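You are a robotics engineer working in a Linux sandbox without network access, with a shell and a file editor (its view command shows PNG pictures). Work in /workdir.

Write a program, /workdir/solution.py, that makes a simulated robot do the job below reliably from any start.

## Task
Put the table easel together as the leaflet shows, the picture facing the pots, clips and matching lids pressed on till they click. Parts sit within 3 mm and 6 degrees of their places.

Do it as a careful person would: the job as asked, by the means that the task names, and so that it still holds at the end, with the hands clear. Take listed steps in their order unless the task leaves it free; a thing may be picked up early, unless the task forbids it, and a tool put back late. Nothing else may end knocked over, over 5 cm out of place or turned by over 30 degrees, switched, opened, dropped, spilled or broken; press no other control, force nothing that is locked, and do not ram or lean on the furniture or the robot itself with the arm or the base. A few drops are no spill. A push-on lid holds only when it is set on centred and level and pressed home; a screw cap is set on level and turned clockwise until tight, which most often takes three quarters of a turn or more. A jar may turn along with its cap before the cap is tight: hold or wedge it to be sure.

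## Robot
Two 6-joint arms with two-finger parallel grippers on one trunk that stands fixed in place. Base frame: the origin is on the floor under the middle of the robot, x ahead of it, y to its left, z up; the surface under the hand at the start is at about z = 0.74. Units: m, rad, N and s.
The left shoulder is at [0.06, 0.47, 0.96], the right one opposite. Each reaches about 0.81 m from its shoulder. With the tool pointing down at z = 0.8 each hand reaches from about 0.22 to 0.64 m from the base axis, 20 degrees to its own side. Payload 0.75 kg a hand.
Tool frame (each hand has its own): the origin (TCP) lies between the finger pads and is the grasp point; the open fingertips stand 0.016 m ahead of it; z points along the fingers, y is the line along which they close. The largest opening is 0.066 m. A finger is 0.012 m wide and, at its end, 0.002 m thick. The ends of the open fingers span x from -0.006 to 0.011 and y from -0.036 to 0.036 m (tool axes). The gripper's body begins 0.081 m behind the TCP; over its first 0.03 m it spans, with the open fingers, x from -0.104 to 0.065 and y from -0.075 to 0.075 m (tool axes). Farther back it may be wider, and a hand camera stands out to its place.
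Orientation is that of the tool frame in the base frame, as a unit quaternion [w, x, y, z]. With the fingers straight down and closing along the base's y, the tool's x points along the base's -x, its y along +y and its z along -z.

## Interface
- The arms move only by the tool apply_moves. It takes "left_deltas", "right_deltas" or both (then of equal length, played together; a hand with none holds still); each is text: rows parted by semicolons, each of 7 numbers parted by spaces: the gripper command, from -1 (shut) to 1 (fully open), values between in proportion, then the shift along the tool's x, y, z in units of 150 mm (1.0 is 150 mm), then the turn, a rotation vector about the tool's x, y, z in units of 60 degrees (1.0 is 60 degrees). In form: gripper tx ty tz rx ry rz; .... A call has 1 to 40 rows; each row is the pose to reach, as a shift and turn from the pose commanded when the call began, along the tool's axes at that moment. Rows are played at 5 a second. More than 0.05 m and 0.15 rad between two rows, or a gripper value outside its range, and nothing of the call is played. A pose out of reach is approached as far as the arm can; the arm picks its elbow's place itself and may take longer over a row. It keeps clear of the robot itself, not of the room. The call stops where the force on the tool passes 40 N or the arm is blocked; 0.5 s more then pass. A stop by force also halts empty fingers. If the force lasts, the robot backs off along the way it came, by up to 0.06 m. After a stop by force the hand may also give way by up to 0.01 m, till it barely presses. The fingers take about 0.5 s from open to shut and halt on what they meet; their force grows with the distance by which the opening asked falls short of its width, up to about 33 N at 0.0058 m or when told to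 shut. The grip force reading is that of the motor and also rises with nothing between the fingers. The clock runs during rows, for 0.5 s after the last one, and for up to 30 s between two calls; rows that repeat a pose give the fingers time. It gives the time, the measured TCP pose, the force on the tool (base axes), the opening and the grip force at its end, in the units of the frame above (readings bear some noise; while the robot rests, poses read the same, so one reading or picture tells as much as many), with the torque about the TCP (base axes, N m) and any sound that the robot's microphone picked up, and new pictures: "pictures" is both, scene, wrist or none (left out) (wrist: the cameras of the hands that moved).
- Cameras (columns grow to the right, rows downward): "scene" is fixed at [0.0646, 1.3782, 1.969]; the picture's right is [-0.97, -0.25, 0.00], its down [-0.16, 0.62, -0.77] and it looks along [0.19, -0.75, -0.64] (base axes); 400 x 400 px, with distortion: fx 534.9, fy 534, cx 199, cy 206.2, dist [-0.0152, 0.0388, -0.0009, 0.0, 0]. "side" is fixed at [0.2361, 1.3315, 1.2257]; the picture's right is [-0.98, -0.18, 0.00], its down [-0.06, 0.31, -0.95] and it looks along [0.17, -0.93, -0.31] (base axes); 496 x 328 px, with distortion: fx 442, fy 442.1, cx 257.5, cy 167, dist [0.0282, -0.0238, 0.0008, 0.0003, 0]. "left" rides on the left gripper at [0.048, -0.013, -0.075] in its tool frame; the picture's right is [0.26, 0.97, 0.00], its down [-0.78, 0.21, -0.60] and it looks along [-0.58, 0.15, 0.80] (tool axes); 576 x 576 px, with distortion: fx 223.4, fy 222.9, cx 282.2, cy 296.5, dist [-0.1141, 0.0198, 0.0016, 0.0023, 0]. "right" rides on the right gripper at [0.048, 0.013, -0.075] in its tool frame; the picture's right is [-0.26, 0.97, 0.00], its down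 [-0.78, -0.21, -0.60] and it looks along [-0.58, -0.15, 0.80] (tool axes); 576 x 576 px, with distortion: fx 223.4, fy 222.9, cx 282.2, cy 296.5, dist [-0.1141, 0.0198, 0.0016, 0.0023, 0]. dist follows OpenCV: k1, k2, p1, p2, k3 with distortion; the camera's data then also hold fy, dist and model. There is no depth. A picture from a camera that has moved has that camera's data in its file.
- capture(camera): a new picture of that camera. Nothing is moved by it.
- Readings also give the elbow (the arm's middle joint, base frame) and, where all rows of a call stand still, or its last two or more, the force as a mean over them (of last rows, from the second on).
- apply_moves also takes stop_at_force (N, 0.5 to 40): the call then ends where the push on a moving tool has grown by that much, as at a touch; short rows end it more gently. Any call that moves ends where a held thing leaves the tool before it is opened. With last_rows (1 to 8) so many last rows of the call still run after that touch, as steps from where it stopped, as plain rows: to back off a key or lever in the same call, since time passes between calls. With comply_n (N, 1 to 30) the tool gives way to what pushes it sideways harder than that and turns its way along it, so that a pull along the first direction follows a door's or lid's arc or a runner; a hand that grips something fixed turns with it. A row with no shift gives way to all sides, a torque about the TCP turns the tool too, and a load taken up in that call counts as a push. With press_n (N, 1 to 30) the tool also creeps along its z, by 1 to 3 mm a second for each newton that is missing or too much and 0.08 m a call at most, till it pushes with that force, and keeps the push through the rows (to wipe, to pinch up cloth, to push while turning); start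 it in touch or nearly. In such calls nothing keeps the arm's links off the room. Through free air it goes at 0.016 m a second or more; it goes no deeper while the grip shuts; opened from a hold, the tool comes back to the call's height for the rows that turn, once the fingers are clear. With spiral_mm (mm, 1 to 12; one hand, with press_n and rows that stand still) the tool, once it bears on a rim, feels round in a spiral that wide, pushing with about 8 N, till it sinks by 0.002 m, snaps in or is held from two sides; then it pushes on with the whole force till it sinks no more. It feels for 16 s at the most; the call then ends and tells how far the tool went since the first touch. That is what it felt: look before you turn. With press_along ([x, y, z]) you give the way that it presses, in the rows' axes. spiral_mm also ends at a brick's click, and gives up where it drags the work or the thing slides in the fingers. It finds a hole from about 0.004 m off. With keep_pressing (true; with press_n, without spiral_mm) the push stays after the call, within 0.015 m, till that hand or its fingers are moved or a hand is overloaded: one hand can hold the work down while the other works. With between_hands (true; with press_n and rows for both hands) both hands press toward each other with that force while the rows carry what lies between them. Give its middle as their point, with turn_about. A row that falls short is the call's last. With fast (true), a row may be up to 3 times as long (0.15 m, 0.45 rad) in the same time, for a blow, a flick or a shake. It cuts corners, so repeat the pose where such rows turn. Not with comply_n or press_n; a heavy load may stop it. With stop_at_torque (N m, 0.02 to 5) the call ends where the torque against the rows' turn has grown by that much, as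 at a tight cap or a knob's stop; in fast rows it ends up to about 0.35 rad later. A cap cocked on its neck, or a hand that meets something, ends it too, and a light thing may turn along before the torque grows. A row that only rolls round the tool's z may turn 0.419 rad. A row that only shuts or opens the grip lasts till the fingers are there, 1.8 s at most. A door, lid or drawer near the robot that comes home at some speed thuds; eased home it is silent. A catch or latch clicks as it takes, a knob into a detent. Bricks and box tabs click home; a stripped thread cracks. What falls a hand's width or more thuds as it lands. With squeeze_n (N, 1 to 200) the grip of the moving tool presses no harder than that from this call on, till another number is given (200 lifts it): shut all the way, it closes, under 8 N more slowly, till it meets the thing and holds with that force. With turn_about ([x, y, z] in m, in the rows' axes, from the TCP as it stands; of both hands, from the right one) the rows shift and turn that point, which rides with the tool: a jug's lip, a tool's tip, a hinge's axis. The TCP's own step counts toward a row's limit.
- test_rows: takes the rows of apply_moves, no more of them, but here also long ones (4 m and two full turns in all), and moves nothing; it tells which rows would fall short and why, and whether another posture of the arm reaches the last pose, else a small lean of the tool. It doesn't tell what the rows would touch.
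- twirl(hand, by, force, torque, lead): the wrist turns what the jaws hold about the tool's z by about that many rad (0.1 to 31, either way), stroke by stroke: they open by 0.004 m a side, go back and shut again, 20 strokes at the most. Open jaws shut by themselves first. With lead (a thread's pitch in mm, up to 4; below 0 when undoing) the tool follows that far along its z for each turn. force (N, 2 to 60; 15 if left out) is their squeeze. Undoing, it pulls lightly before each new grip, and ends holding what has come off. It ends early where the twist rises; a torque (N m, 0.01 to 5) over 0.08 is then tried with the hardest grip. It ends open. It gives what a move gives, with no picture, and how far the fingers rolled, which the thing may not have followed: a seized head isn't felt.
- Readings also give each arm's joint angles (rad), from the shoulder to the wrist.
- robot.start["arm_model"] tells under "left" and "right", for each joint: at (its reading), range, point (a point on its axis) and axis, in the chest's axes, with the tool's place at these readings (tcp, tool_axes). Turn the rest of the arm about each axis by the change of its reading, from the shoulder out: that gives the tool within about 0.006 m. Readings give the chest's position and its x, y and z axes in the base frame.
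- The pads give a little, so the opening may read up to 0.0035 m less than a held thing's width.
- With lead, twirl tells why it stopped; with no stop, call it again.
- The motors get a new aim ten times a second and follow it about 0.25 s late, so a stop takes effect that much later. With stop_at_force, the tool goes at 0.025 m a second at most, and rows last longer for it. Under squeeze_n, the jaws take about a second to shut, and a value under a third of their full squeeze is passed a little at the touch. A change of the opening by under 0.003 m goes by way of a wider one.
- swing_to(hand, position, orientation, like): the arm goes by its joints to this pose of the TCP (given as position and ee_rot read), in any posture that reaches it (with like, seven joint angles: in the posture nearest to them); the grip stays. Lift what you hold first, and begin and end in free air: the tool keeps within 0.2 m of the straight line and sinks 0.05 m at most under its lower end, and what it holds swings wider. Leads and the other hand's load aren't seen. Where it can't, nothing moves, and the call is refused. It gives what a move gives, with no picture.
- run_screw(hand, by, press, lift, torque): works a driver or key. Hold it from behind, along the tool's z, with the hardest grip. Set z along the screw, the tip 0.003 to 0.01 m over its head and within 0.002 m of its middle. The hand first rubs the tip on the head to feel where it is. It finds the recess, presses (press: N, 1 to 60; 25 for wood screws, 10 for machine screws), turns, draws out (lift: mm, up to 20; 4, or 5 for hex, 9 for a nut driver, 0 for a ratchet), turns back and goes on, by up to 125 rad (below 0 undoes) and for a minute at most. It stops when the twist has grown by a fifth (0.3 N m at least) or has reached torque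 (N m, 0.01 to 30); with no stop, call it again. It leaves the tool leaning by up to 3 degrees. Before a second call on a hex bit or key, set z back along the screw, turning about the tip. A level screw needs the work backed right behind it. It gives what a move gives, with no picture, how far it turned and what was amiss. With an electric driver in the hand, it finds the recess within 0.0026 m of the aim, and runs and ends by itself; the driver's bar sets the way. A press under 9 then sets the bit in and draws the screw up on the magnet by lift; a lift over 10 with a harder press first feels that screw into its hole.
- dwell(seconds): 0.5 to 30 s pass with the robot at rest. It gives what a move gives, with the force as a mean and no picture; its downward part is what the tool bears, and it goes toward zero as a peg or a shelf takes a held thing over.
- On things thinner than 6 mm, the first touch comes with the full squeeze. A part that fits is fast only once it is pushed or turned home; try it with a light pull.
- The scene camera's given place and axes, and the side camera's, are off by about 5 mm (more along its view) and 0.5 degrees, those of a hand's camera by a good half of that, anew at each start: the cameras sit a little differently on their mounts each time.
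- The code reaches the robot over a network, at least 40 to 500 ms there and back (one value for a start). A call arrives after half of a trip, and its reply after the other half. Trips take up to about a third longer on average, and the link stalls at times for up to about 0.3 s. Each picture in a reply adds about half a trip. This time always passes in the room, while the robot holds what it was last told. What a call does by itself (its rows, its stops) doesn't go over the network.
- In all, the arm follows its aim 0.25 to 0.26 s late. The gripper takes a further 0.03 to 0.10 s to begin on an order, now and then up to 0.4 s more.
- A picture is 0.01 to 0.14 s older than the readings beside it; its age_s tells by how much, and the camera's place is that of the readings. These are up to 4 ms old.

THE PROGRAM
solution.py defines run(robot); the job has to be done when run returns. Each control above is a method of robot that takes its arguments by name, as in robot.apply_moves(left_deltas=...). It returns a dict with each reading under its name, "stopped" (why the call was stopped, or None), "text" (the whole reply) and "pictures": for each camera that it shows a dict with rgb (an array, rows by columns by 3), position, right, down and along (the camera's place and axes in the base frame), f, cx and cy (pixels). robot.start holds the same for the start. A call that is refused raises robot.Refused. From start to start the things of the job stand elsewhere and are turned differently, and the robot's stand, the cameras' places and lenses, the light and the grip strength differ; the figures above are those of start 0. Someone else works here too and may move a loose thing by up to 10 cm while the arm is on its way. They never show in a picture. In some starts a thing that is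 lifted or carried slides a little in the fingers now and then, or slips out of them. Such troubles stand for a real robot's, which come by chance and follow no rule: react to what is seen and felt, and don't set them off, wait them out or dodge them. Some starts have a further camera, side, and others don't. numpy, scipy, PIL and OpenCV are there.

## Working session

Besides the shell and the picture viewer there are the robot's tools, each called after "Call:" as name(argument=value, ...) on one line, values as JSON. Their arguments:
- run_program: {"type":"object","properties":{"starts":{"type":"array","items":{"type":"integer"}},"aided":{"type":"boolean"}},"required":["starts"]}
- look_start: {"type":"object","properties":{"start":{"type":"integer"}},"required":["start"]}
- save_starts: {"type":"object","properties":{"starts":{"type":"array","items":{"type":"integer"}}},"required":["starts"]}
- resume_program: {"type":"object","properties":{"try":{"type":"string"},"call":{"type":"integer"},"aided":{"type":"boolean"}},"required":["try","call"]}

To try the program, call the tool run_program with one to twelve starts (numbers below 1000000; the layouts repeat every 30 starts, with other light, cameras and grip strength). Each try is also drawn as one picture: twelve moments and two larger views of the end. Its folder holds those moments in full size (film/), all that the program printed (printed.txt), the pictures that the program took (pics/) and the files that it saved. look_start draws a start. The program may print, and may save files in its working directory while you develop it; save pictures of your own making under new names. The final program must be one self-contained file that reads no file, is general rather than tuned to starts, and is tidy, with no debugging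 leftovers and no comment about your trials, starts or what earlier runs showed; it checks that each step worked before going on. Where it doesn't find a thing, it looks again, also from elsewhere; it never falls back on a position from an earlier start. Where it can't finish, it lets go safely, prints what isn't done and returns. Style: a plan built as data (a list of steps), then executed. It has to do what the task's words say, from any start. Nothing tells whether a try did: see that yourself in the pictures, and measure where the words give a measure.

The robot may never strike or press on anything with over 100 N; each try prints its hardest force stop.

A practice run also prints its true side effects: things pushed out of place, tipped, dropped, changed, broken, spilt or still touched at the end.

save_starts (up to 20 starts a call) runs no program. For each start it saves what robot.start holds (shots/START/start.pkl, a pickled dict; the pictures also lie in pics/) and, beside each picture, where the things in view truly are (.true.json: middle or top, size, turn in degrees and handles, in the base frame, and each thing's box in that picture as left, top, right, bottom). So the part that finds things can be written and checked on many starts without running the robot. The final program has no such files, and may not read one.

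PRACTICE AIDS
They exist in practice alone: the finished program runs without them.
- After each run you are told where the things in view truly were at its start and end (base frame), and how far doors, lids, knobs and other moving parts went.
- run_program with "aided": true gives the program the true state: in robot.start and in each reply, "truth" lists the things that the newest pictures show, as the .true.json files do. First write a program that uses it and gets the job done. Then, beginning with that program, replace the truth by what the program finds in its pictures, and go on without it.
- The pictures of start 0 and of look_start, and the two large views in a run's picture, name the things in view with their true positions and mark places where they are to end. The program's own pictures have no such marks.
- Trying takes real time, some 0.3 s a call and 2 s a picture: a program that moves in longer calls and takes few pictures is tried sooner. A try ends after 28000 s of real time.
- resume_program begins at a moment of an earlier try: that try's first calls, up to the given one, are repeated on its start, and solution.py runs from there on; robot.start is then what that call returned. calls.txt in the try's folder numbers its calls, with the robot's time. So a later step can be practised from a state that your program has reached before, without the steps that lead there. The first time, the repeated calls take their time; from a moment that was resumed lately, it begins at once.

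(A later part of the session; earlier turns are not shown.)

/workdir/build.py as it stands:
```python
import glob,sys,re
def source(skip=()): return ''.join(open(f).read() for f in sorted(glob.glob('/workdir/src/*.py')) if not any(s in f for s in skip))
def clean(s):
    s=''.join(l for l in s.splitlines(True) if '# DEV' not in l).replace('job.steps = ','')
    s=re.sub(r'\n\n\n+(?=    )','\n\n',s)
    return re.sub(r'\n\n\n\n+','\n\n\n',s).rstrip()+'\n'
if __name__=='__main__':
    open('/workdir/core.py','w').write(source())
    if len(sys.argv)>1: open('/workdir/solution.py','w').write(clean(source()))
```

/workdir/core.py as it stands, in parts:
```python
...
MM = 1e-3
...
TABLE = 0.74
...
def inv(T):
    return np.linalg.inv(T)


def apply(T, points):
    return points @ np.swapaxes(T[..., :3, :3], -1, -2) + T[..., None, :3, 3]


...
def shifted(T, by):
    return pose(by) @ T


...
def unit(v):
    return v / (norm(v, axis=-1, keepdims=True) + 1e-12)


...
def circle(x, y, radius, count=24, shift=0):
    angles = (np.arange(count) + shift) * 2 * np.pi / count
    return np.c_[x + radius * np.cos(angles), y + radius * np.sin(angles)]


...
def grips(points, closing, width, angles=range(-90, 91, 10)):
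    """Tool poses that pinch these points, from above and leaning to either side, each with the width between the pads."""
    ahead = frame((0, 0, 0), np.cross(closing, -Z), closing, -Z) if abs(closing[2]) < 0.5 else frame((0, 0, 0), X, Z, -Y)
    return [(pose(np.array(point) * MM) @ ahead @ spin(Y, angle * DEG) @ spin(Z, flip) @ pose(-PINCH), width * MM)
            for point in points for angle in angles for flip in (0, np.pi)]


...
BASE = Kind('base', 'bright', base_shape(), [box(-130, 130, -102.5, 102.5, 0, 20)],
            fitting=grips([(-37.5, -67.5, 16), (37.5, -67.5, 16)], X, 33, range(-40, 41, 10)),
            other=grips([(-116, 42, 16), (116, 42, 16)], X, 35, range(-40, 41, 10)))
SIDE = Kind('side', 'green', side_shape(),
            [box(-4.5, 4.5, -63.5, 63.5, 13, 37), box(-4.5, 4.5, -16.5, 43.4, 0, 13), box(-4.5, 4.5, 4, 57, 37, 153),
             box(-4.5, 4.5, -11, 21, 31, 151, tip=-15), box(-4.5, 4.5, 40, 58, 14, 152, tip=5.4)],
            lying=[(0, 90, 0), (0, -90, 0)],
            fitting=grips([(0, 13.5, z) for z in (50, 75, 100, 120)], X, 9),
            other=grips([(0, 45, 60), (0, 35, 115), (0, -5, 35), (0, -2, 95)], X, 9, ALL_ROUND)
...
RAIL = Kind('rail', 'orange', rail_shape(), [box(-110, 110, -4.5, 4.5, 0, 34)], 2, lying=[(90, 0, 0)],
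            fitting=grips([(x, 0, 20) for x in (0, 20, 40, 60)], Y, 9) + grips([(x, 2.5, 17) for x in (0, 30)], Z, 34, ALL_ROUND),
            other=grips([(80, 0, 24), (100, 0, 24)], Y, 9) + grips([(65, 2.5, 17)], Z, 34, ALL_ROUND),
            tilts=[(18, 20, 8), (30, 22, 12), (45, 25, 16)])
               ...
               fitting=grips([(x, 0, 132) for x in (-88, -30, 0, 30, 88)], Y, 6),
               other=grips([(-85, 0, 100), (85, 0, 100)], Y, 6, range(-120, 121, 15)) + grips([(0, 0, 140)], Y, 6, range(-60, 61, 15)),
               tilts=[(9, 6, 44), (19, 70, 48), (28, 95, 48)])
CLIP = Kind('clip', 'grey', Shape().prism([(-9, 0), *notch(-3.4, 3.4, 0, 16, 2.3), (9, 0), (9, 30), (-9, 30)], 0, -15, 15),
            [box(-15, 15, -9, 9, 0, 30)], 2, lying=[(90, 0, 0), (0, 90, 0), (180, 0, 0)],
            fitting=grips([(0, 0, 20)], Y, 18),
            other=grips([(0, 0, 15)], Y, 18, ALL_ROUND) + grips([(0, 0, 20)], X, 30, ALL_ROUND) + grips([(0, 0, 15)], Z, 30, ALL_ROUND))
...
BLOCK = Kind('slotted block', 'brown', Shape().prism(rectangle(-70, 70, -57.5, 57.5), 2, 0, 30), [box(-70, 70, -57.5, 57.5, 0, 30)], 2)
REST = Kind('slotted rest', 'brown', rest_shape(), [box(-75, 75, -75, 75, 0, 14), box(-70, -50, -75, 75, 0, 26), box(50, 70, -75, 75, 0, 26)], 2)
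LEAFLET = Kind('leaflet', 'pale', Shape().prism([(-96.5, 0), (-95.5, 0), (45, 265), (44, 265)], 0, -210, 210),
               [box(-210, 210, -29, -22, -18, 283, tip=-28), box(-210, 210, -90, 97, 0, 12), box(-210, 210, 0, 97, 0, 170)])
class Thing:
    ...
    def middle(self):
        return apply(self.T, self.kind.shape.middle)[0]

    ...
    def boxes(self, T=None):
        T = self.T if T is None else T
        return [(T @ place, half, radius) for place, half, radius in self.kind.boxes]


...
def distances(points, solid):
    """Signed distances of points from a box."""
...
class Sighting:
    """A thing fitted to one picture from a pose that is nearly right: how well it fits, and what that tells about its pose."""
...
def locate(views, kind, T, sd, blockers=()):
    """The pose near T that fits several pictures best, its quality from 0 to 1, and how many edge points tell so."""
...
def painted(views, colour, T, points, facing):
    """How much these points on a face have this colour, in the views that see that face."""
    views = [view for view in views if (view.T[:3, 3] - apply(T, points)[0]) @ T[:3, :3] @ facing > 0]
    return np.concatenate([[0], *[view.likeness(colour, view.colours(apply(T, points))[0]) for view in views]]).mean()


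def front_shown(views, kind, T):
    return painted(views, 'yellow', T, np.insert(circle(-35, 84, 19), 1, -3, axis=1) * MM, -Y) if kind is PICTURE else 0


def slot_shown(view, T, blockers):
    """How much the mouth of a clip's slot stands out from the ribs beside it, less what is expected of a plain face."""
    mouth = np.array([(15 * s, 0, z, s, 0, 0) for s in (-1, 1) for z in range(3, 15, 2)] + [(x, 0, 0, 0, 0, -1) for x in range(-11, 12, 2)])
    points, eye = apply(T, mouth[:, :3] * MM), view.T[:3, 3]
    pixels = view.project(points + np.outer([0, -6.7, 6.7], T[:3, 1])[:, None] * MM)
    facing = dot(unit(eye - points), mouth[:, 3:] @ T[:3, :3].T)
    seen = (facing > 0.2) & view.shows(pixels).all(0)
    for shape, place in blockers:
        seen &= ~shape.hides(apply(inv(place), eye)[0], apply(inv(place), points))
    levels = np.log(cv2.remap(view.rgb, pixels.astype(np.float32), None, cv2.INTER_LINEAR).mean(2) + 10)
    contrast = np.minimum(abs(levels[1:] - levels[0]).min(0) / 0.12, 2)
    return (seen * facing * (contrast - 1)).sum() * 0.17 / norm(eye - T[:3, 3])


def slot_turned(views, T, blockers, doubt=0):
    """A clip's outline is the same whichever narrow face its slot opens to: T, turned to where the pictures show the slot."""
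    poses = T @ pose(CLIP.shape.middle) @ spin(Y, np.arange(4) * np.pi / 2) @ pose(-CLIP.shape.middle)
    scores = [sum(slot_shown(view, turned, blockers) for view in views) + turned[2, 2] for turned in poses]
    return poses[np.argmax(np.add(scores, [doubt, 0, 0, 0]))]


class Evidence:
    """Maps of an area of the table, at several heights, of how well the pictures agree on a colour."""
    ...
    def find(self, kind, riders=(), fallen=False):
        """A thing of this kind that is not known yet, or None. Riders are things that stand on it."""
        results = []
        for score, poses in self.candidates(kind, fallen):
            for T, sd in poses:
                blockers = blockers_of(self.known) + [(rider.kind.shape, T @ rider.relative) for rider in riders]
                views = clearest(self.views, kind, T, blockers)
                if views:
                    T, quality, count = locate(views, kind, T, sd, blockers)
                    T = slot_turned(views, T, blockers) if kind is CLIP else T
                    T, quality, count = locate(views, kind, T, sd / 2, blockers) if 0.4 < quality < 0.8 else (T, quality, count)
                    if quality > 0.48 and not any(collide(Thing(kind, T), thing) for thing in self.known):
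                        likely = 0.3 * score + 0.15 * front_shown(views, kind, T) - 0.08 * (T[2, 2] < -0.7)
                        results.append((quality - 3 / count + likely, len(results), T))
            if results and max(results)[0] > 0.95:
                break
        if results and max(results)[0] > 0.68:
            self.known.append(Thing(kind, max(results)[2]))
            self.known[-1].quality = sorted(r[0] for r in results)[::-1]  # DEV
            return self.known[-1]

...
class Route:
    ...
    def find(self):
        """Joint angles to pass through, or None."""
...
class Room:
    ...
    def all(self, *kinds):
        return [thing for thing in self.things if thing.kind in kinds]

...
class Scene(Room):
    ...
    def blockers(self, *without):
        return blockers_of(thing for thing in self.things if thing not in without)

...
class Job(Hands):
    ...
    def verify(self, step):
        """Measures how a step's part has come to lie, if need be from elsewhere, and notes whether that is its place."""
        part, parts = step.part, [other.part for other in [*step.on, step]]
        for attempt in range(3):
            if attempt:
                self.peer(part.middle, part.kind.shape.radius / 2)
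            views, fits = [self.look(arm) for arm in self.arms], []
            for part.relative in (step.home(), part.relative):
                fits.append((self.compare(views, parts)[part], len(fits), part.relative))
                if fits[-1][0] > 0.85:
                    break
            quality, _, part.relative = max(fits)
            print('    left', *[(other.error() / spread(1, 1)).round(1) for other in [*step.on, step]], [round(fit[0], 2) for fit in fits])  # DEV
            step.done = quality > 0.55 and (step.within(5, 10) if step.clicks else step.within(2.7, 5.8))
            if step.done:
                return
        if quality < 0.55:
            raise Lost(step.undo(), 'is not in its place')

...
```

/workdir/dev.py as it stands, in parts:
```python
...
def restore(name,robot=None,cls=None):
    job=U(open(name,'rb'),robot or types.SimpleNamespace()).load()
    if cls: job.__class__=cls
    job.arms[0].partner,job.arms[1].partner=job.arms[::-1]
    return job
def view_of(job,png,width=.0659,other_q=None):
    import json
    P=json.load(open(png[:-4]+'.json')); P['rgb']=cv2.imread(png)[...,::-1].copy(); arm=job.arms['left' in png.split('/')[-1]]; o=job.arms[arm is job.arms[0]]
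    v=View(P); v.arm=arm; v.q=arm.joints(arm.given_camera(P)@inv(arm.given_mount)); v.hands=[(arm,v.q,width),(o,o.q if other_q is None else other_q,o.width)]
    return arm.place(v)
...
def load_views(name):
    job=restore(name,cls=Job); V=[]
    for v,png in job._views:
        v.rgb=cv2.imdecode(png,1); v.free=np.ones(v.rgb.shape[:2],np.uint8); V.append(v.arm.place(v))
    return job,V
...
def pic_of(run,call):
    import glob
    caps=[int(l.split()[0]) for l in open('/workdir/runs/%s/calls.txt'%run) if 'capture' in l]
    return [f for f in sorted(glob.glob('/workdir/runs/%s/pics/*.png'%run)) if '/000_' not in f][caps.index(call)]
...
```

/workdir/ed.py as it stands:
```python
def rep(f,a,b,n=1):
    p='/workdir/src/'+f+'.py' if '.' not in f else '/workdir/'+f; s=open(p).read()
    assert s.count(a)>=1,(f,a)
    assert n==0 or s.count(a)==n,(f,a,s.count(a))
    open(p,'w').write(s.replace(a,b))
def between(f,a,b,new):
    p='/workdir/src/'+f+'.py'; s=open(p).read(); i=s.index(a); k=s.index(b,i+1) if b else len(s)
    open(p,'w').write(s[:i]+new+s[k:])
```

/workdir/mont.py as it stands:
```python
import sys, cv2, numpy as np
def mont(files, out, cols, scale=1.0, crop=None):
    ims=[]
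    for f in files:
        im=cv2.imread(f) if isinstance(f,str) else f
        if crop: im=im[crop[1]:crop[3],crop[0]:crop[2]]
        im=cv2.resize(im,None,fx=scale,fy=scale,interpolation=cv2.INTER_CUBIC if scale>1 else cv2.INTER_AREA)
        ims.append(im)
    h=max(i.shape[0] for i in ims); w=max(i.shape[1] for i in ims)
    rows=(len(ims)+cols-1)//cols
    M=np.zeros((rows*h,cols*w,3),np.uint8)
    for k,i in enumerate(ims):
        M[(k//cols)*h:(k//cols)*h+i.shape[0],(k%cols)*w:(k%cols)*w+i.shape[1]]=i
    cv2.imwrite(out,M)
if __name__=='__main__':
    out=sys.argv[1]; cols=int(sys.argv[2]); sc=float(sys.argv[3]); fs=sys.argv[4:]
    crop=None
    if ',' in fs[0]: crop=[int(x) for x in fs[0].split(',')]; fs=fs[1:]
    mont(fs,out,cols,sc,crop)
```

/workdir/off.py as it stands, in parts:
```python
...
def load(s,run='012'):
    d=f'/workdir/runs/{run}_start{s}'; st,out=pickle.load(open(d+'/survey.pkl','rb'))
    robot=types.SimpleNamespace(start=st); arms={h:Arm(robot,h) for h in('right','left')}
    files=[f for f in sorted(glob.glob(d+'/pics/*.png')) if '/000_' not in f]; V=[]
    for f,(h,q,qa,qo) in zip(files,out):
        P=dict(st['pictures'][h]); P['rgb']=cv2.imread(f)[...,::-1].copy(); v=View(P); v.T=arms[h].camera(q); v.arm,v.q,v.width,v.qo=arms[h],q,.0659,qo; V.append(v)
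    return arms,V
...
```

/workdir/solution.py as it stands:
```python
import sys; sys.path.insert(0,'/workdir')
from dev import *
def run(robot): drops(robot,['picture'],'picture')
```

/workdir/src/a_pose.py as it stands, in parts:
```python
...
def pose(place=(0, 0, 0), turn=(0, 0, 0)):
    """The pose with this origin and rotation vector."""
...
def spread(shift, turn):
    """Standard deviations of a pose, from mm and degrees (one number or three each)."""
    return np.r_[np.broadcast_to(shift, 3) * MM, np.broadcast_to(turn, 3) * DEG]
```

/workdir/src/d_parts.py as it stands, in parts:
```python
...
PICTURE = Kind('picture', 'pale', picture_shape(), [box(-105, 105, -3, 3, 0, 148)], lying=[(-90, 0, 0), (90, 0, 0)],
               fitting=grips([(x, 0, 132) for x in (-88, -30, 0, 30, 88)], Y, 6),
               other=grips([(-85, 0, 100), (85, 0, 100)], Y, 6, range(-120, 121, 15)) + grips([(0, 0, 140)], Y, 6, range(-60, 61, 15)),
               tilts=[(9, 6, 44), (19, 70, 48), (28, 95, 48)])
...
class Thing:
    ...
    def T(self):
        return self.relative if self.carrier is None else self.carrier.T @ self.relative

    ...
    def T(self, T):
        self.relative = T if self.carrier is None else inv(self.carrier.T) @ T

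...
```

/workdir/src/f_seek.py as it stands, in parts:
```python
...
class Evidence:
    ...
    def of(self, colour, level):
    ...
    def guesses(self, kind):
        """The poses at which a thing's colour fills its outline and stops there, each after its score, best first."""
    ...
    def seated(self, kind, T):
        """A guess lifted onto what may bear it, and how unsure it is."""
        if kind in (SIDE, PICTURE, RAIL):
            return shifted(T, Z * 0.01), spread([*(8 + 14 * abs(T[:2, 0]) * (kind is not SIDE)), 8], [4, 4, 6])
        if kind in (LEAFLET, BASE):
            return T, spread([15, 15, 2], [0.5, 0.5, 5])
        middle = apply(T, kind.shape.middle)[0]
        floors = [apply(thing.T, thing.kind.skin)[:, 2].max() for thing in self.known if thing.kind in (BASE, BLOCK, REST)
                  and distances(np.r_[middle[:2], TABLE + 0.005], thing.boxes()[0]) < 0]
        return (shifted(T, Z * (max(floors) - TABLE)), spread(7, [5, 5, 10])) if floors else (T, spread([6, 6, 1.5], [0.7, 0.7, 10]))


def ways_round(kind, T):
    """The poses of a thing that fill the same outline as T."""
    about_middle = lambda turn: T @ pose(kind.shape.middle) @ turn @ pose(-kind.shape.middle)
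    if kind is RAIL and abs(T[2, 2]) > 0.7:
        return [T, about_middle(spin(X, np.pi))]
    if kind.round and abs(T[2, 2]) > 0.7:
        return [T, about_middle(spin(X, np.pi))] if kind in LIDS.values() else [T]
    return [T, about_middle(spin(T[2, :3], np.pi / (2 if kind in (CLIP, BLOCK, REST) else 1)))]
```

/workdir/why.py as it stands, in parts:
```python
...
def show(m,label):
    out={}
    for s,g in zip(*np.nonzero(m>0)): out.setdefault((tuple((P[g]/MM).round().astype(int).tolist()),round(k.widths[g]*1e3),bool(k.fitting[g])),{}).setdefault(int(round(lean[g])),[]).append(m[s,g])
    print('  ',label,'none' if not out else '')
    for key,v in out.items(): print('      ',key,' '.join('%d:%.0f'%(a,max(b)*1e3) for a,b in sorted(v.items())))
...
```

View /workdir/v/a.png

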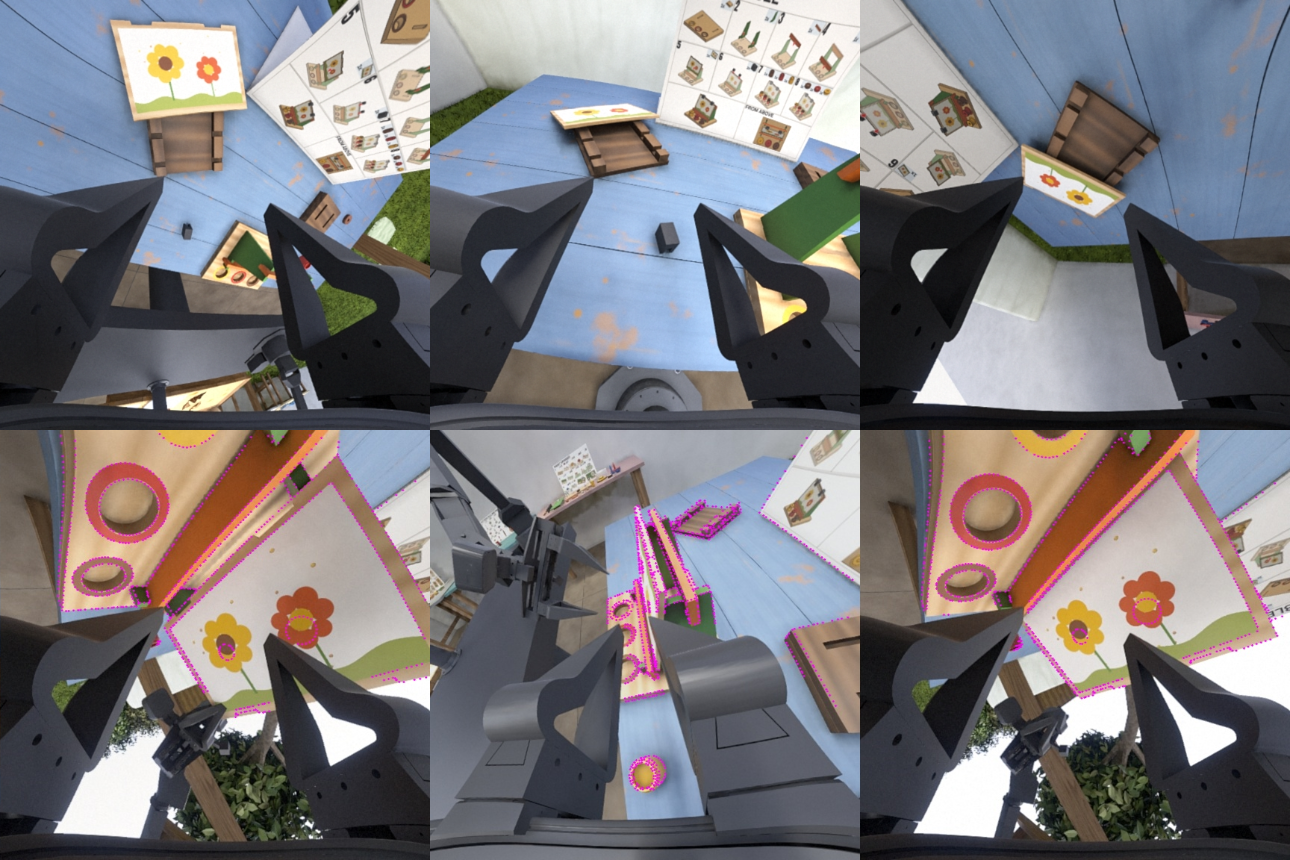

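```bash
cd /workdir; export OMP_NUM_THREADS=1 OPENBLAS_NUM_THREADS=1; grep -n "^def grips" -A16 src/d_parts.py; grep -n "^def pose" -A10 src/a_pose.py; cat > t22.py <<'E'
from dev import *
import glob,os
for f in sorted(glob.glob('runs/0[56][0289]_*/ck_*_picture.pkl')):
    n=os.path.basename(f).split('_')[1]; c=os.path.dirname(f)+'/cmp_%s.pkl'%n
    if not os.path.exists(c): continue
    _,V=load_views(c); job=restore(f,cls=Job); pic=job.all(PICTURE)[0]; B=job.blockers(pic)
    poses=pic.T@pose(PICTURE.shape.middle)@pose(np.zeros((4,3)),np.pi*np.eye(4,3,-1))@pose(-PICTURE.shape.middle)
    S=[[Sighting(v,PICTURE,T,spread(1.5,1),B) for v in V] for T in poses]
    print(f[5:16],np.round([np.average([s.quality for s in r],weights=[s.count+1 for s in r]) for r in S],2),np.round([front_shown(V,PICTURE,T) for T in poses],2))
E
python3 t22.py
```

```text
9:def grips(points, closing, width, angles=range(-90, 91, 10)):
10-    """Tool poses that pinch these points, from above and leaning to either side, each with the width between the pads."""
11-    ahead = frame((0, 0, 0), np.cross(closing, -Z), closing, -Z) if abs(closing[2]) < 0.5 else frame((0, 0, 0), X, Z, -Y)
12-    return [(pose(np.array(point) * MM) @ ahead @ spin(Y, angle * DEG) @ spin(Z, flip) @ pose(-PINCH), width * MM)
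13-            for point in points for angle in angles for flip in (0, np.pi)]
14-
15-
16-class Kind:
17-    """What is known of a sort of thing: its shape, its colour, boxes that enclose it, and how it can lie and be held."""
18-
19-    def __init__(self, name, colour, shape, boxes, turns=1, lying=(), fitting=(), other=(), tilts=()):
20-        self.name, self.colour, self.shape, self.boxes = name, colour, shape.done(), boxes
21-        self.symmetries = spin(Z, np.arange(turns) * 2 * np.pi / turns)
22-        self.round = turns > 2
23-        # A thin thing can also be pinched askew: it tilts by an angle about some height, if the fingers gape so much more.
24-        tilted = [(turn @ pose(Z * z * MM, X * sign * angle * DEG) @ pose(-Z * z * MM), gape * MM)
25-                  for angle, z, gape in tilts for sign in (-1, 1) for turn in self.symmetries]
35:def pose(place=(0, 0, 0), turn=(0, 0, 0)):
36-    """The pose with this origin and rotation vector."""
37-    place, turn = np.broadcast_arrays(np.asarray(place, float), np.asarray(turn, float))
38-    T = np.zeros(place.shape[:-1] + (4, 4))
39-    T[..., :3, :3] = Rotation.from_rotvec(turn.reshape(-1, 3).copy()).as_matrix().reshape(place.shape + (3,))
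40-    T[..., :3, 3] = place
41-    T[..., 3, 3] = 1
42-    return T
43-
44-
45-def spin(axis, angle):
052_start41 [0.95 0.84 0.83 0.95] [0.98 0.   0.01 0.  ]
052_start42 [0.9  0.83 0.78 0.92] [0.98 0.   0.02 0.  ]
052_start43 [0.94 0.82 0.8  0.95] [0.96 0.   0.02 0.  ]
052_start47 [0.92 0.77 0.78 0.9 ] [0.98 0.   0.02 0.  ]
052_start50 [0.92 0.82 0.78 0.96] [0.98 0.   0.02 0.  ]
052_start52 [0.86 0.75 0.77 0.88] [0.98 0.   0.02 0.  ]
052_start53 [0.93 0.8  0.81 0.92] [0.97 0.   0.01 0.  ]
052_start55 [0.85 0.8  0.73 0.9 ] [0.98 0.   0.01 0.  ]
052_start56 [0.9  0.86 0.81 0.95] [0.96 0.   0.03 0.  ]
052_start66 [0.93 0.79 0.77 0.88] [0.98 0.   0.02 0.  ]
052_start76 [0.9  0.75 0.78 0.9 ] [0.96 0.   0.01 0.  ]
058_start0/ [0.87 0.78 0.79 0.89] [0.98 0.   0.04 0.  ]
058_start12 [0.9  0.83 0.81 0.94] [0.97 0.   0.01 0.  ]
058_start19 [0.87 0.83 0.79 0.91] [0.96 0.   0.01 0.  ]
058_start3/ [0.9  0.84 0.82 0.92] [0.97 0.   0.11 0.  ]
059_start75 [0.89 0.83 0.8  0.94] [0.96 0.   0.02 0.  ]
059_start77 [0.87 0.79 0.79 0.88] [0.97 0.   0.02 0.  ]
059_start78 [0.87 0.83 0.84 0.94] [0.96 0.   0.02 0.  ]
059_start79 [0.93 0.84 0.85 0.92] [0.94 0.   0.02 0.  ]
059_start80 [0.9  0.76 0.79 0.91] [0.98 0.   0.01 0.  ]
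059_start81 [0.9  0.76 0.77 0.87] [0.98 0.   0.02 0.  ]
059_start82 [0.93 0.82 0.8  0.95] [0.98 0.   0.02 0.  ]
059_start83 [0.81 0.76 0.71 0.83] [0.98 0.   0.02 0.  ]
059_start84 [0.93 0.83 0.81 0.91] [0.96 0.   0.02 0.  ]
059_start85 [0.86 0.74 0.74 0.83] [0.98 0.   0.02 0.  ]
059_start86 [0.87 0.74 0.75 0.87] [0.98 0.   0.02 0.  ]
059_start87 [0.77 0.71 0.67 0.8 ] [0.84 0.   0.   0.  ]
060_start0/ [0.88 0.83 0.81 0.9 ] [0.98 0.   0.02 0.  ]
060_start12 [0.92 0.83 0.79 0.93] [0.94 0.   0.01 0.  ]
060_start15 [0.66 0.88 0.71 0.84] [0.2  0.   0.16 0.  ]
060_start18 [0.77 0.95 0.93 0.8 ] [0.   0.   0.96 0.  ]
060_start22 [0.88 0.84 0.8  0.89] [0.97 0.   0.02 0.  ]
060_start25 [0.91 0.78 0.77 0.91] [0.98 0.   0.01 0.  ]
060_start3/ [0.57 0.91 0.58 0.83] [0.18 0.   0.12 0.  ]
```

```bash
cd /workdir; export OMP_NUM_THREADS=1 OPENBLAS_NUM_THREADS=1; cat > t21.py <<'E'
from dev import *
from mont import mont
import glob
ims=[]
for s in (3,15):
    o=cv2.imread(sorted(glob.glob('runs/060_start%d/o_2*.jpg'%s))[-1]); ims+=[o[:,:576],o[:,576:]]
mont([cv2.resize(i[:,:576],(330,330)) for i in ims],'v/a.png',4)
E
python3 t21.py; for s in 3 15 0 12 22 25; do awk '/^picture/{f=1} f' runs/060_start$s/log.txt | grep 'leg' | cut -c1-120 | sed "s/^/$s/"; done
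```

```text
3  leg picture [0.52 0.19 0.75] left [  0.   0. 132.] lean 50 variant 0 [ 0.38 -0.11  0.78] True None
3  leg picture [0.66 0.16 0.74] left [-88.   0. 132.] lean 30 variant 1 [ 0.38 -0.11  0.78] True None
15  leg picture [0.59 0.24 0.75] left [  0.   0. 132.] lean 50 variant 0 [ 0.45 -0.07  0.78] True None
15  leg picture [0.72 0.21 0.76] left [-88.   0. 132.] lean 20 variant 5 [ 0.45 -0.07  0.78] True None
0  leg picture [0.5  0.36 0.75] left [  0.   0. 132.] lean 10 variant 0 [0.43 0.07 0.78] True None
0  leg picture [0.49 0.34 0.77] left [-88.   0. 132.] lean 30 variant 5 [0.43 0.07 0.78] True None
12  leg picture [0.52 0.31 0.75] left [  0.   0. 132.] lean 0 variant 0 [ 0.34 -0.    0.78] True None
12  leg picture [0.59 0.1  0.74] left [-88.   0. 132.] lean 20 variant 3 [ 0.34 -0.    0.78] True None
22  leg picture [0.6  0.37 0.75] left [  0.   0. 132.] lean 10 variant 2 [0.44 0.1  0.78] True None
22  leg picture [0.6  0.34 0.77] left [ 30.   0. 132.] lean 40 variant 5 [0.44 0.1  0.78] True None
22  leg picture [0.6  0.34 0.77] left [-88.   0. 132.] lean 20 variant 5 [0.44 0.1  0.78] True None
22  leg picture [0.6  0.34 0.77] left [ 88.   0. 132.] lean 40 variant 5 [0.44 0.1  0.78] True None
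22  leg picture [0.6  0.34 0.77] left [ 88.   0. 132.] lean 40 variant 5 [0.44 0.1  0.78] True None
22  leg picture [0.6  0.35 0.77] left [ 88.   0. 132.] lean 30 variant 5 [0.44 0.1  0.78] True None
22  leg picture [0.61 0.35 0.77] left [-88.   0. 132.] lean 20 variant 3 [0.44 0.1  0.78] True None
25  leg picture [0.57 0.35 0.75] left [  0.   0. 132.] lean 20 variant 0 [0.42 0.04 0.78] True None
25  leg picture [0.56 0.34 0.77] left [  0.   0. 132.] lean 40 variant 5 [0.42 0.04 0.78] True None
25  leg picture [0.55 0.34 0.77] left [  0.   0. 132.] lean 30 variant 5 [0.42 0.04 0.78] True None
25  leg picture [0.56 0.34 0.77] left [  0.   0. 132.] lean 30 variant 5 [0.42 0.04 0.78] True None
25  leg picture [0.56 0.34 0.77] left [  0.   0. 132.] lean 20 variant 3 [0.42 0.04 0.78] True None
```

View /workdir/v/a.png

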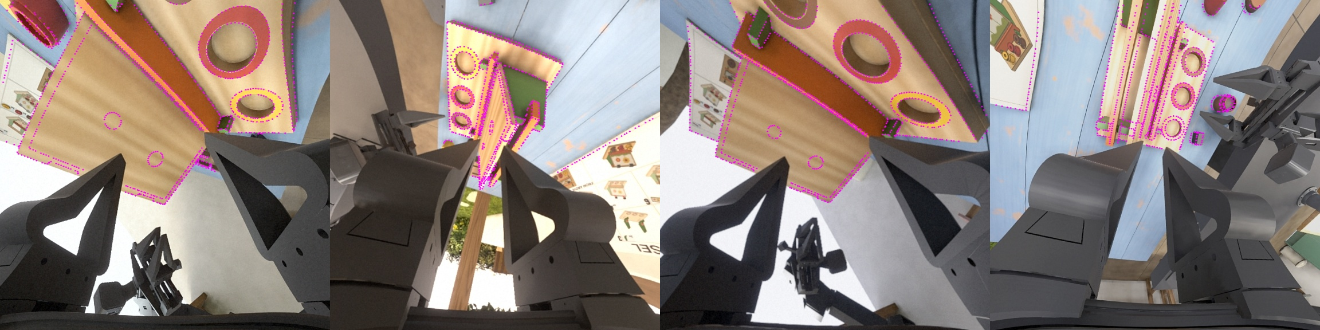

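```bash
cd /workdir; export OMP_NUM_THREADS=1 OPENBLAS_NUM_THREADS=1
python3 - <<'E'
from ed import rep,between
between('f_seek',"def front_shown","def slot_shown",'''def print_shown(views, T):
    """From 0.5 if the picture's sunflower is where it belongs to -0.5 if it is not; 0 if that face is not seen."""
    views = [view for view in views if unit(view.T[:3, 3] - apply(T, PICTURE.shape.middle)[0]) @ T[:3, 1] < -0.1]
    return painted(views, 'yellow', T, np.insert(circle(-35, 84, 19), 1, -3, axis=1) * MM, -Y) - 0.5 * bool(views)


def print_turned(views, T, blockers, doubt=0):
    """The picture's outline is much the same whichever way round it is: T, turned to where its notches and its print show."""
    poses = T @ pose(PICTURE.shape.middle) @ pose(0, np.pi * np.eye(4, 3, -1)) @ pose(-PICTURE.shape.middle)
    scores = [locate(views, PICTURE, turned, spread(1.5, 1), blockers)[1] + 0.3 * print_shown(views, turned) for turned in poses]
    return poses[np.argmax(np.add(scores, [doubt, 0, 0, 0]))]


''')
rep('f_seek',"""                    T = slot_turned(views, T, blockers) if kind is CLIP else T
""","""                    T = slot_turned(views, T, blockers) if kind is CLIP else T
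                    T = print_turned(views, T, blockers) if kind is PICTURE and quality > 0.4 else T
""")
rep('f_seek',"0.3 * score + 0.15 * front_shown(views, kind, T) - 0.08 * (T[2, 2] < -0.7)","0.3 * score + (0.15 * print_shown(views, T) if kind is PICTURE else 0) - 0.08 * (T[2, 2] < -0.7)")
rep('l_job',"""            quality, _, part.relative = max(fits)
""","""            quality, _, part.relative = max(fits)
            part.T = print_turned(views, part.T, self.blockers(part), 0.05) if part.kind is PICTURE else part.T
""")
rep('d_parts',"""+ grips([(0, 0, 140)], Y, 6, range(-60, 61, 15)),""","""+ grips([(0, 0, 140)], Y, 6, range(-60, 61, 15))
               + grips([(-88, 0, 16), (0, 0, 12), (88, 0, 16)], Y, 6, range(90, 271, 15)),""")
E
python3 build.py; grep -n front_shown *.py src/*.py | cut -c1-80; for s in 22 25; do awk '/^picture/{f=1} f' runs/060_start$s/log.txt | grep 'confirm picture\|width\|^the' | cut -c1-100 | sed "s/^/$s/" | tail -n +6 | head -12; done
```

```text
sol_037.py:763:def front_shown(views, kind, T):
sol_037.py:849:                        likely = 0.3 * score + 0.15 * front_shown
sol_057.py:770:def front_shown(views, kind, T):
sol_057.py:877:                        likely = 0.3 * score + 0.15 * front_shown
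t22.py:9:    print(f[5:16],np.round([np.average([s.quality for s in r],weights=[
22  #185 confirm picture True [  0.3  -2.7  -0.0 | -0.0  -0.2  -0.2]
22  #187 confirm picture True [ -0.2  -0.0  -0.0 | -0.1   0.1  -0.1]
22  width 0.0107
22the picture is not between the fingers
22  #200 confirm picture True [ -0.9   0.3   0.3 |  0.0  -0.8   0.2]
22  #202 confirm picture True [  0.0  -0.1   0.3 |  0.0   0.0  -0.0]
22  width 0.0102
22the picture is not between the fingers
22  #227 confirm picture True [  0.1  -3.5  -0.9 |  0.3  -0.3   0.1]
22  #229 confirm picture True [ -0.2  -0.2   0.3 | -0.1   0.0  -0.1]
22  width 0.0094
22the picture is not between the fingers
25  #185 confirm picture True [  1.3  -1.0  -1.2 |  0.1  -0.1  -0.2]
25  #187 confirm picture True [ -0.4   0.6   0.8 |  0.1  -0.3   0.2]
25  width 0.0106
25the picture is not between the fingers
25  #200 confirm picture True [  1.4   0.7  -1.1 |  0.0   0.2   0.0]
25  #202 confirm picture True [ -0.0  -0.3   0.3 | -0.0  -0.0  -0.0]
25  width 0.0103
25the picture is not between the fingers
25  #215 confirm picture True [  0.2  -0.4  -0.4 | -0.0  -0.1  -0.0]
25  #217 confirm picture True [  0.3  -0.4   0.1 | -0.1   0.0  -0.1]
25  width 0.0103
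25the picture is not between the fingers
```

```bash
cd /workdir; export OMP_NUM_THREADS=1 OPENBLAS_NUM_THREADS=1
python3 - <<'E'
from ed import rep
rep('k_hand',"""            if not -0.0045 < arm.width - width < 0.003:
""","""            askew = variant >= len(kind.symmetries)  # then it may lie flat between the pads only once it is lifted
            if not -0.0045 < arm.width - width < 0.003 + 0.005 * askew:
""")
E
python3 build.py; cat > t23.py <<'E'
from dev import *
import glob,os,time
for s in (0,3,12,15,18,20,22,25):
    r='060_start%d'%s; caps=[int(l.split()[0]) for l in open('runs/%s/calls.txt'%r) if 'capture' in l]
    for f in sorted(glob.glob('runs/%s/ck_*_trouble.pkl'%r)):
        job=restore(f,cls=Job)
        if any(a.load and a.load.kind is PICTURE for a in job.arms): break
    n=int(os.path.basename(f).split('_')[1]); V=[view_of(job,pic_of(r,c)) for c in caps if c>n][:3]
    pic=job.all(PICTURE)[0]; job.things.remove(pic)
    for a in job.arms: a.load=None
    for k in range(3):
        t0=time.time(); t=Evidence(V,job.things,job.table).find(PICTURE,fallen=True)
        print(s,*((t.middle.round(2),'back',t.T[:3,1].round(1),'up',t.T[:3,2].round(1),np.round(t.quality[:2],2),round(print_shown(V,t.T),2)) if t else [None]),'%.0fs'%(time.time()-t0))
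E
python3 t23.py
```

```text
0 [0.47 0.27 0.77] back [ 0.  -0.1  1. ] up [-0.3 -0.9 -0.1] [1.14 1.02] 0.0 4s
0 [0.47 0.27 0.77] back [ 0.  -0.1  1. ] up [-0.3 -0.9 -0.1] [1.14 1.02] 0.0 4s
0 [0.47 0.27 0.77] back [ 0.  -0.1  1. ] up [-0.3 -0.9 -0.1] [1.14 1.02] 0.0 4s
3 [0.59 0.19 0.76] back [-0.2  0.1 -1. ] up [ 0.9 -0.4 -0.2] [1.19 0.77] 0.49 5s
3 [0.59 0.19 0.76] back [-0.2  0.1 -1. ] up [ 0.9 -0.4 -0.2] [1.21 1.19] 0.49 5s
3 [0.59 0.19 0.76] back [-0.2  0.1 -1. ] up [ 0.9 -0.4 -0.2] [1.21 1.19] 0.49 5s
12 [0.52 0.09 0.75] back [0.2 0.  1. ] up [-1.  -0.3  0.2] [1.08 0.97] 0.0 3s
12 [0.52 0.09 0.75] back [0.2 0.  1. ] up [-1.  -0.3  0.2] [1.08 1.08] 0.0 3s
12 [0.52 0.09 0.75] back [0.2 0.  1. ] up [-1.  -0.3  0.2] [1.08 0.98] 0.0 2s
15 [0.64 0.19 0.77] back [-0.1  0.2 -1. ] up [ 1.   0.3 -0. ] [0.79 0.62] 0.49 15s
15 [0.64 0.19 0.77] back [-0.1  0.2 -1. ] up [ 1.   0.3 -0. ] [0.84 0.82] 0.49 19s
15 [0.65 0.19 0.76] back [ 0.1 -0.2  1. ] up [ 1.   0.3 -0. ] [1.01] 0.0 4s
18 [0.74 0.31 0.76] back [-0.2 -0.1 -1. ] up [ 0.8  0.6 -0.2] [1.18 1.18] 0.49 5s
18 [0.74 0.31 0.76] back [-0.2 -0.1 -1. ] up [ 0.8  0.6 -0.2] [1.07 0.78] 0.49 3s
18 [0.74 0.31 0.76] back [-0.2 -0.1 -1. ] up [ 0.8  0.6 -0.2] [1.18 1.07] 0.49 3s
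20 [0.53 0.16 0.75] back [0.  0.1 1. ] up [-0.6 -0.8  0.1] [0.8  0.77] 0.0 13s
20 [0.53 0.16 0.75] back [0.  0.1 1. ] up [-0.6 -0.8  0.1] [0.8  0.77] 0.0 11s
20 [0.53 0.16 0.75] back [0.  0.1 1. ] up [-0.6 -0.8  0.1] [0.8  0.78] 0.0 11s
22 None 11s
22 [0.53 0.35 0.77] back [-0. -0.  1.] up [-1.   0.2 -0. ] [0.82 0.8 ] 0.0 10s
22 None 10s
25 [0.48 0.34 0.77] back [0. 0. 1.] up [-1.   0.1 -0. ] [0.79 0.61] 0.0 11s
25 [0.48 0.34 0.77] back [0. 0. 1.] up [-1.   0.1 -0. ] [0.78 0.77] 0.0 11s
25 [0.48 0.34 0.77] back [0. 0. 1.] up [-1.   0.1 -0. ] [0.79 0.68] 0.0 11s
```

```bash
cd /workdir; export OMP_NUM_THREADS=1 OPENBLAS_NUM_THREADS=1
python3 - <<'E'
from ed import rep
rep('f_seek',"""    scores = [locate(views, PICTURE, turned, spread(1.5, 1), blockers)[1] + 0.3 * print_shown(views, turned) for turned in poses]
""","""    fits = [locate(views, PICTURE, turned, spread(5, 3), blockers) for turned in poses]
    scores = [quality + 0.3 * print_shown(views, fitted) for fitted, quality, _ in fits]
""")
rep('f_seek',"if kind is PICTURE and quality > 0.4 else T","if kind is PICTURE and quality > 0.5 else T")
E
python3 build.py; sed -i 's/for s in (0,3,12,15,18,20,22,25)/for s in (15,15,3,22)/' t23.py; python3 t23.py; cat > t22.py <<'E'
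from dev import *
import glob,os
out=[]
for f in sorted(glob.glob('runs/0[56][0289]_*/ck_*_picture.pkl')):
    n=os.path.basename(f).split('_')[1]; c=os.path.dirname(f)+'/cmp_%s.pkl'%n
    if not os.path.exists(c): continue
    _,V=load_views(c); job=restore(f,cls=Job); pic=job.all(PICTURE)[0]; B=job.blockers(pic)
    R=[tuple(np.diag(inv(pic.T)@print_turned(V,pic.T,B,.05))[:3].round().astype(int).tolist()) for k in range(3)]
    if set(R)!={(1,1,1)}: print(f[5:16],R)
    out.append(1)
print(len(out))
E
python3 t22.py; sed -n '/    def guesses/,/return sorted/p' src/f_seek.py
```

```text
15 [0.64 0.19 0.77] back [-0.1  0.2 -1. ] up [ 1.   0.3 -0. ] [0.78 0.59] 0.49 10s
15 [0.64 0.19 0.77] back [-0.1  0.2 -1. ] up [ 1.   0.3 -0. ] [0.83 0.68] 0.49 11s
15 None 10s
15 [0.64 0.19 0.77] back [-0.1  0.2 -1. ] up [ 1.   0.3 -0. ] [0.82 0.81] 0.49 10s
15 [0.64 0.19 0.77] back [-0.1  0.2 -1. ] up [ 1.   0.3 -0. ] [0.83 0.79] 0.49 12s
15 [0.65 0.19 0.76] back [ 0.1 -0.2  1. ] up [ 1.   0.3 -0. ] [1.] 0.0 4s
3 [0.59 0.19 0.76] back [-0.2  0.1 -1. ] up [ 0.9 -0.4 -0.2] [1.06 0.74] 0.49 5s
3 [0.59 0.19 0.76] back [-0.2  0.1 -1. ] up [ 0.9 -0.4 -0.2] [1.06 0.72] 0.49 5s
3 [0.59 0.19 0.76] back [-0.2  0.1 -1. ] up [ 0.9 -0.4 -0.2] [1.09 1.06] 0.49 5s
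22 [0.53 0.35 0.77] back [-0. -0.  1.] up [-1.   0.2 -0. ] [0.82 0.65] 0.0 10s
22 None 10s
22 [0.53 0.35 0.77] back [-0. -0.  1.] up [-1.   0.2 -0. ] [0.81 0.78] 0.0 12s
060_start15 [(1, -1, -1), (1, -1, -1), (1, -1, -1)]
060_start18 [(-1, 1, -1), (-1, 1, -1), (-1, 1, -1)]
060_start3/ [(1, -1, -1), (1, -1, -1), (1, -1, -1)]
34
    def guesses(self, kind):
        """The poses at which a thing's colour fills its outline and stops there, each after its score, best first."""
        reach = np.arange(-int(kind.shape.radius / CELL) - 5, int(kind.shape.radius / CELL) + 6) * CELL
        patch = np.stack(np.meshgrid(reach, reach, [TABLE], indexing='ij'), -1)[:, :, 0]
        found = []
        for lying, stance in enumerate(kind.stances):
            height = 0.02 if kind is LEAFLET else apply(stance, kind.skin)[:, 2].max() - TABLE
            levels = {LEVELS[abs(LEVELS - share * height).argmin()] for share in (0.35, 0.75)}
            maps = {level: self.of(kind.colour, level) for level in levels}
            turns = 1 if lying else len(kind.symmetries)
            poses = spin(Z, np.arange(0, 360 / turns, 15 if turns > 2 else 10) * DEG) @ stance
            poses = shifted(poses, -apply(poses, kind.shape.middle)[:, 0] * [1, 1, 0])
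            scores = np.zeros((len(poses), *GRID.shape[:2]), np.float32)
            for (score, T), level in itertools.product(zip(scores, poses), levels):
                gap = np.min([distances(patch + Z * min(level, height), solid) for solid in Thing(kind, T).boxes()], 0)
                inside, around = gap < 2.5 * MM, (gap > 10 * MM) & (gap < 24 * MM)
                score += cv2.filter2D(maps[level], -1, inside / inside.sum() - 0.8 * around / around.sum()) / len(levels)
            best = scores.max(0)
            for i, j in np.argwhere((best == cv2.dilate(best, np.ones((7, 7)))) & (best > 0.12)):
                T = shifted(poses[scores[:, i, j].argmax()], GRID[i, j] * [1, 1, 0])
                found.append((best[i, j] - 0.06 * bool(lying), T))
        if kind is PICTURE:
            rests = [thing.T for thing in self.known if thing.kind is REST] or [T for _, T in self.guesses(REST)[:1]]
            found += [(0.7, T @ spin(Z, turn * np.pi / 2) @ pose((0, 0.052, 0.004))) for T in rests for turn in range(4)]
        return sorted(found, key=lambda guess: -guess[0])
```

```bash
cd /workdir; export OMP_NUM_THREADS=1 OPENBLAS_NUM_THREADS=1
python3 - <<'E'
from ed import rep,between
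between('f_seek',"        if kind in (SIDE, PICTURE, RAIL):\n            return shifted","\n\ndef ways_round",'''        if kind in (LEAFLET, BASE):
            return T, spread([15, 15, 2], [0.5, 0.5, 5])
        middle = apply(T, kind.shape.middle)[0]
        floors = [apply(thing.T, thing.kind.skin)[:, 2].max() for thing in self.known if thing.kind in (BASE, BLOCK, REST)
                  and distances(np.r_[middle[:2], TABLE + 0.005], thing.boxes()[0]) < 0]
        if kind in (SIDE, PICTURE, RAIL) and (T[2, 2] > 0.5 or not floors):
            return shifted(T, Z * 0.01), spread([*(8 + 14 * abs(T[:2, 0]) * (kind is not SIDE)), 8], [4, 4, 6])
        return (shifted(T, Z * (max(floors) - TABLE)), spread(7, [5, 5, 10])) if floors else (T, spread([6, 6, 1.5], [0.7, 0.7, 10]))
''')
rep('f_seek',"(T[2, 2] > 0.5 or not floors)","(abs(T[2, 2]) > 0.5 or not floors)")
E
python3 build.py; sed -i 's/for s in (15,15,3,22)/for s in (0,15,22,25)/' t23.py; python3 t23.py; sed -n '/def seated/,/def ways_round/p' src/f_seek.py | tail -5 | cut -c1-80
```

```text
0 [0.47 0.27 0.77] back [ 0.  -0.1  1. ] up [-0.3 -0.9 -0.1] [1.14 1.02] 0.0 5s
0 [0.47 0.27 0.77] back [ 0.  -0.1  1. ] up [-0.3 -0.9 -0.1] [1.14 1.02] 0.0 4s
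0 [0.47 0.27 0.77] back [ 0.  -0.1  1. ] up [-0.3 -0.9 -0.1] [1.14 1.02] 0.0 5s
15 None 10s
15 [0.64 0.19 0.77] back [-0.1  0.2 -1. ] up [ 1.   0.3 -0. ] [0.78 0.48] 0.49 11s
15 [0.64 0.19 0.77] back [-0.1  0.2 -1. ] up [ 1.   0.3 -0. ] [0.89 0.83] 0.49 13s
22 None 10s
22 [0.53 0.35 0.77] back [-0. -0.  1.] up [-1.   0.2 -0. ] [0.77 0.7 ] 0.0 12s
22 None 11s
25 [0.48 0.34 0.77] back [0. 0. 1.] up [-1.   0.1 -0. ] [0.77 0.75] 0.0 12s
25 [0.56 0.31 0.82] back [-1.   0.   0.2] up [ 0.2 -0.   1. ] [0.71 0.65] 0.0 11s
25 [0.48 0.34 0.77] back [0. 0. 1.] up [-1.   0.1 -0. ] [0.76 0.76] 0.0 10s
            return shifted(T, Z * 0.01), spread([*(8 + 14 * abs(T[:2, 0]) * (kin
        return (shifted(T, Z * (max(floors) - TABLE)), spread(7, [5, 5, 10])) if


def ways_round(kind, T):
```

```bash
cd /workdir; export OMP_NUM_THREADS=1 OPENBLAS_NUM_THREADS=1; sed -n '/^class Evidence/,/def guesses/p' src/f_seek.py; cat > t24.py <<'E'
from dev import *
import glob,os,time
from mont import mont
ims=[]
for s in (22,15):
    r='060_start%d'%s; caps=[int(l.split()[0]) for l in open('runs/%s/calls.txt'%r) if 'capture' in l]
    for f in sorted(glob.glob('runs/%s/ck_*_trouble.pkl'%r)):
        job=restore(f,cls=Job)
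        if any(a.load and a.load.kind is PICTURE for a in job.arms): break
    n=int(os.path.basename(f).split('_')[1]); V=[view_of(job,pic_of(r,c)) for c in caps if c>n][:3]
    pic=job.all(PICTURE)[0]; job.things.remove(pic)
    E=Evidence(V,job.things,job.table)
    for sc,T in E.guesses(PICTURE)[:9]: print(s,round(sc,2),apply(T,PICTURE.shape.middle)[0].round(2),T[:3,2].round(1))
    ims+=[v.rgb[...,::-1] for v in V]+[cv2.cvtColor((E.of('pale',0.028)[30:170,140:280].clip(0,1)*255).astype(np.uint8),cv2.COLOR_GRAY2BGR)]
mont([cv2.resize(i,(300,300)) for i in ims],'v/a.png',4)
E
python3 t24.py
```

```text
class Evidence:
    """Maps of an area of the table, at several heights, of how well the pictures agree on a colour."""

    def __init__(self, views, known=(), area=np.ones(GRID.shape[:2], bool)):
        self.views, self.known, self.area, self.samples = views, list(known), area, {}

    def sample(self, view, level, pale):
        """Cells that a view shows at a height with the table behind them (for pale things, the bare table), and their colours."""
        if (view, level, pale) not in self.samples:
            cells, eye = np.flatnonzero(self.area), view.T[:3, 3]
            points = GRID.reshape(-1, 3)[cells] + Z * level
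            landing = eye + (points - eye) * (eye[2] - TABLE) / max(eye[2] - TABLE - level, 0.01)
            keep = np.flatnonzero(self.area[cells_under(landing)] & view.shows(view.project(points)))
            for thing in self.known:
                if pale or thing.kind.shape.high[2] > 0.1:
                    local = apply(inv(thing.T), np.vstack([eye, (landing if pale else points)[keep]]))
                    keep = keep[~thing.kind.shape.hides(local[0], local[1:])]
            self.samples[view, level, pale] = cells[keep].astype(np.int32), view.colours(points[keep])[0]
        return self.samples[view, level, pale]

    def of(self, colour, level):
        total, weight = np.zeros(self.area.size), np.full(self.area.size, 0.2)
        for view in self.views:
            cells, rgb = self.sample(view, level, colour == 'pale')
            rays = view.T[:3, 3] - GRID.reshape(-1, 3)[cells] - Z * level
            worth = abs(rays[:, 2]) / (0.2 + norm(rays, axis=1)) ** 2
            total[cells] += worth * view.likeness(colour, rgb)
            weight[cells] += worth
        agreed = (total / weight).reshape(self.area.shape).astype(np.float32)
        for solid in [solid for thing in self.known for solid in thing.boxes()]:
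            agreed[distances(GRID + Z * level, solid) < 4 * MM] = 0
        return agreed

    def table(self):
        """The cells that belong to the table."""
        blue = cv2.morphologyEx((self.of('blue', 0) > 0.5).astype(np.uint8), cv2.MORPH_OPEN, np.ones((5, 5)))
        _, labels, sizes, _ = cv2.connectedComponentsWithStats(blue)
        cells = np.argwhere(blue * (sizes[labels, cv2.CC_STAT_AREA] > 1500))
        if not len(cells):
            raise Trouble('the table is not in view')
        corners = cv2.boxPoints(cv2.minAreaRect(cells[:, ::-1].astype(np.int32)))
        return cv2.erode(cv2.fillConvexPoly(np.zeros_like(blue), np.rint(corners).astype(np.int32), 1), np.ones((5, 5))) > 0

    def guesses(self, kind):
22 0.7 [0.59 0.37 0.82] [-0.  0.  1.]
22 0.7 [0.57 0.44 0.82] [-0.  0.  1.]
22 0.7 [0.5  0.42 0.82] [-0.  0.  1.]
22 0.7 [0.52 0.35 0.82] [-0.  0.  1.]
22 0.55 [0.52 0.24 0.74] [-0.3 -0.9  0. ]
22 0.49 [0.53 0.29 0.74] [0.2 1.  0. ]
22 0.48 [0.5  0.3  0.74] [0.3 0.9 0. ]
22 0.48 [0.5  0.3  0.74] [0.8 0.6 0. ]
22 0.46 [0.54 0.3  0.74] [-0.6  0.8  0. ]
15 0.7 [0.49 0.2  0.82] [-0. -0.  1.]
15 0.7 [0.56 0.17 0.82] [-0. -0.  1.]
15 0.7 [0.59 0.24 0.82] [-0. -0.  1.]
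15 0.7 [0.52 0.27 0.82] [-0. -0.  1.]
15 0.56 [0.67 0.18 0.74] [-1.  0.  0.]
15 0.54 [0.67 0.18 0.74] [ 1. -0.  0.]
15 0.52 [0.67 0.17 0.74] [-0.3  0.9  0. ]
15 0.48 [0.67 0.19 0.74] [-1.   0.2  0. ]
15 0.48 [0.68 0.21 0.74] [-1.  0.  0.]
```

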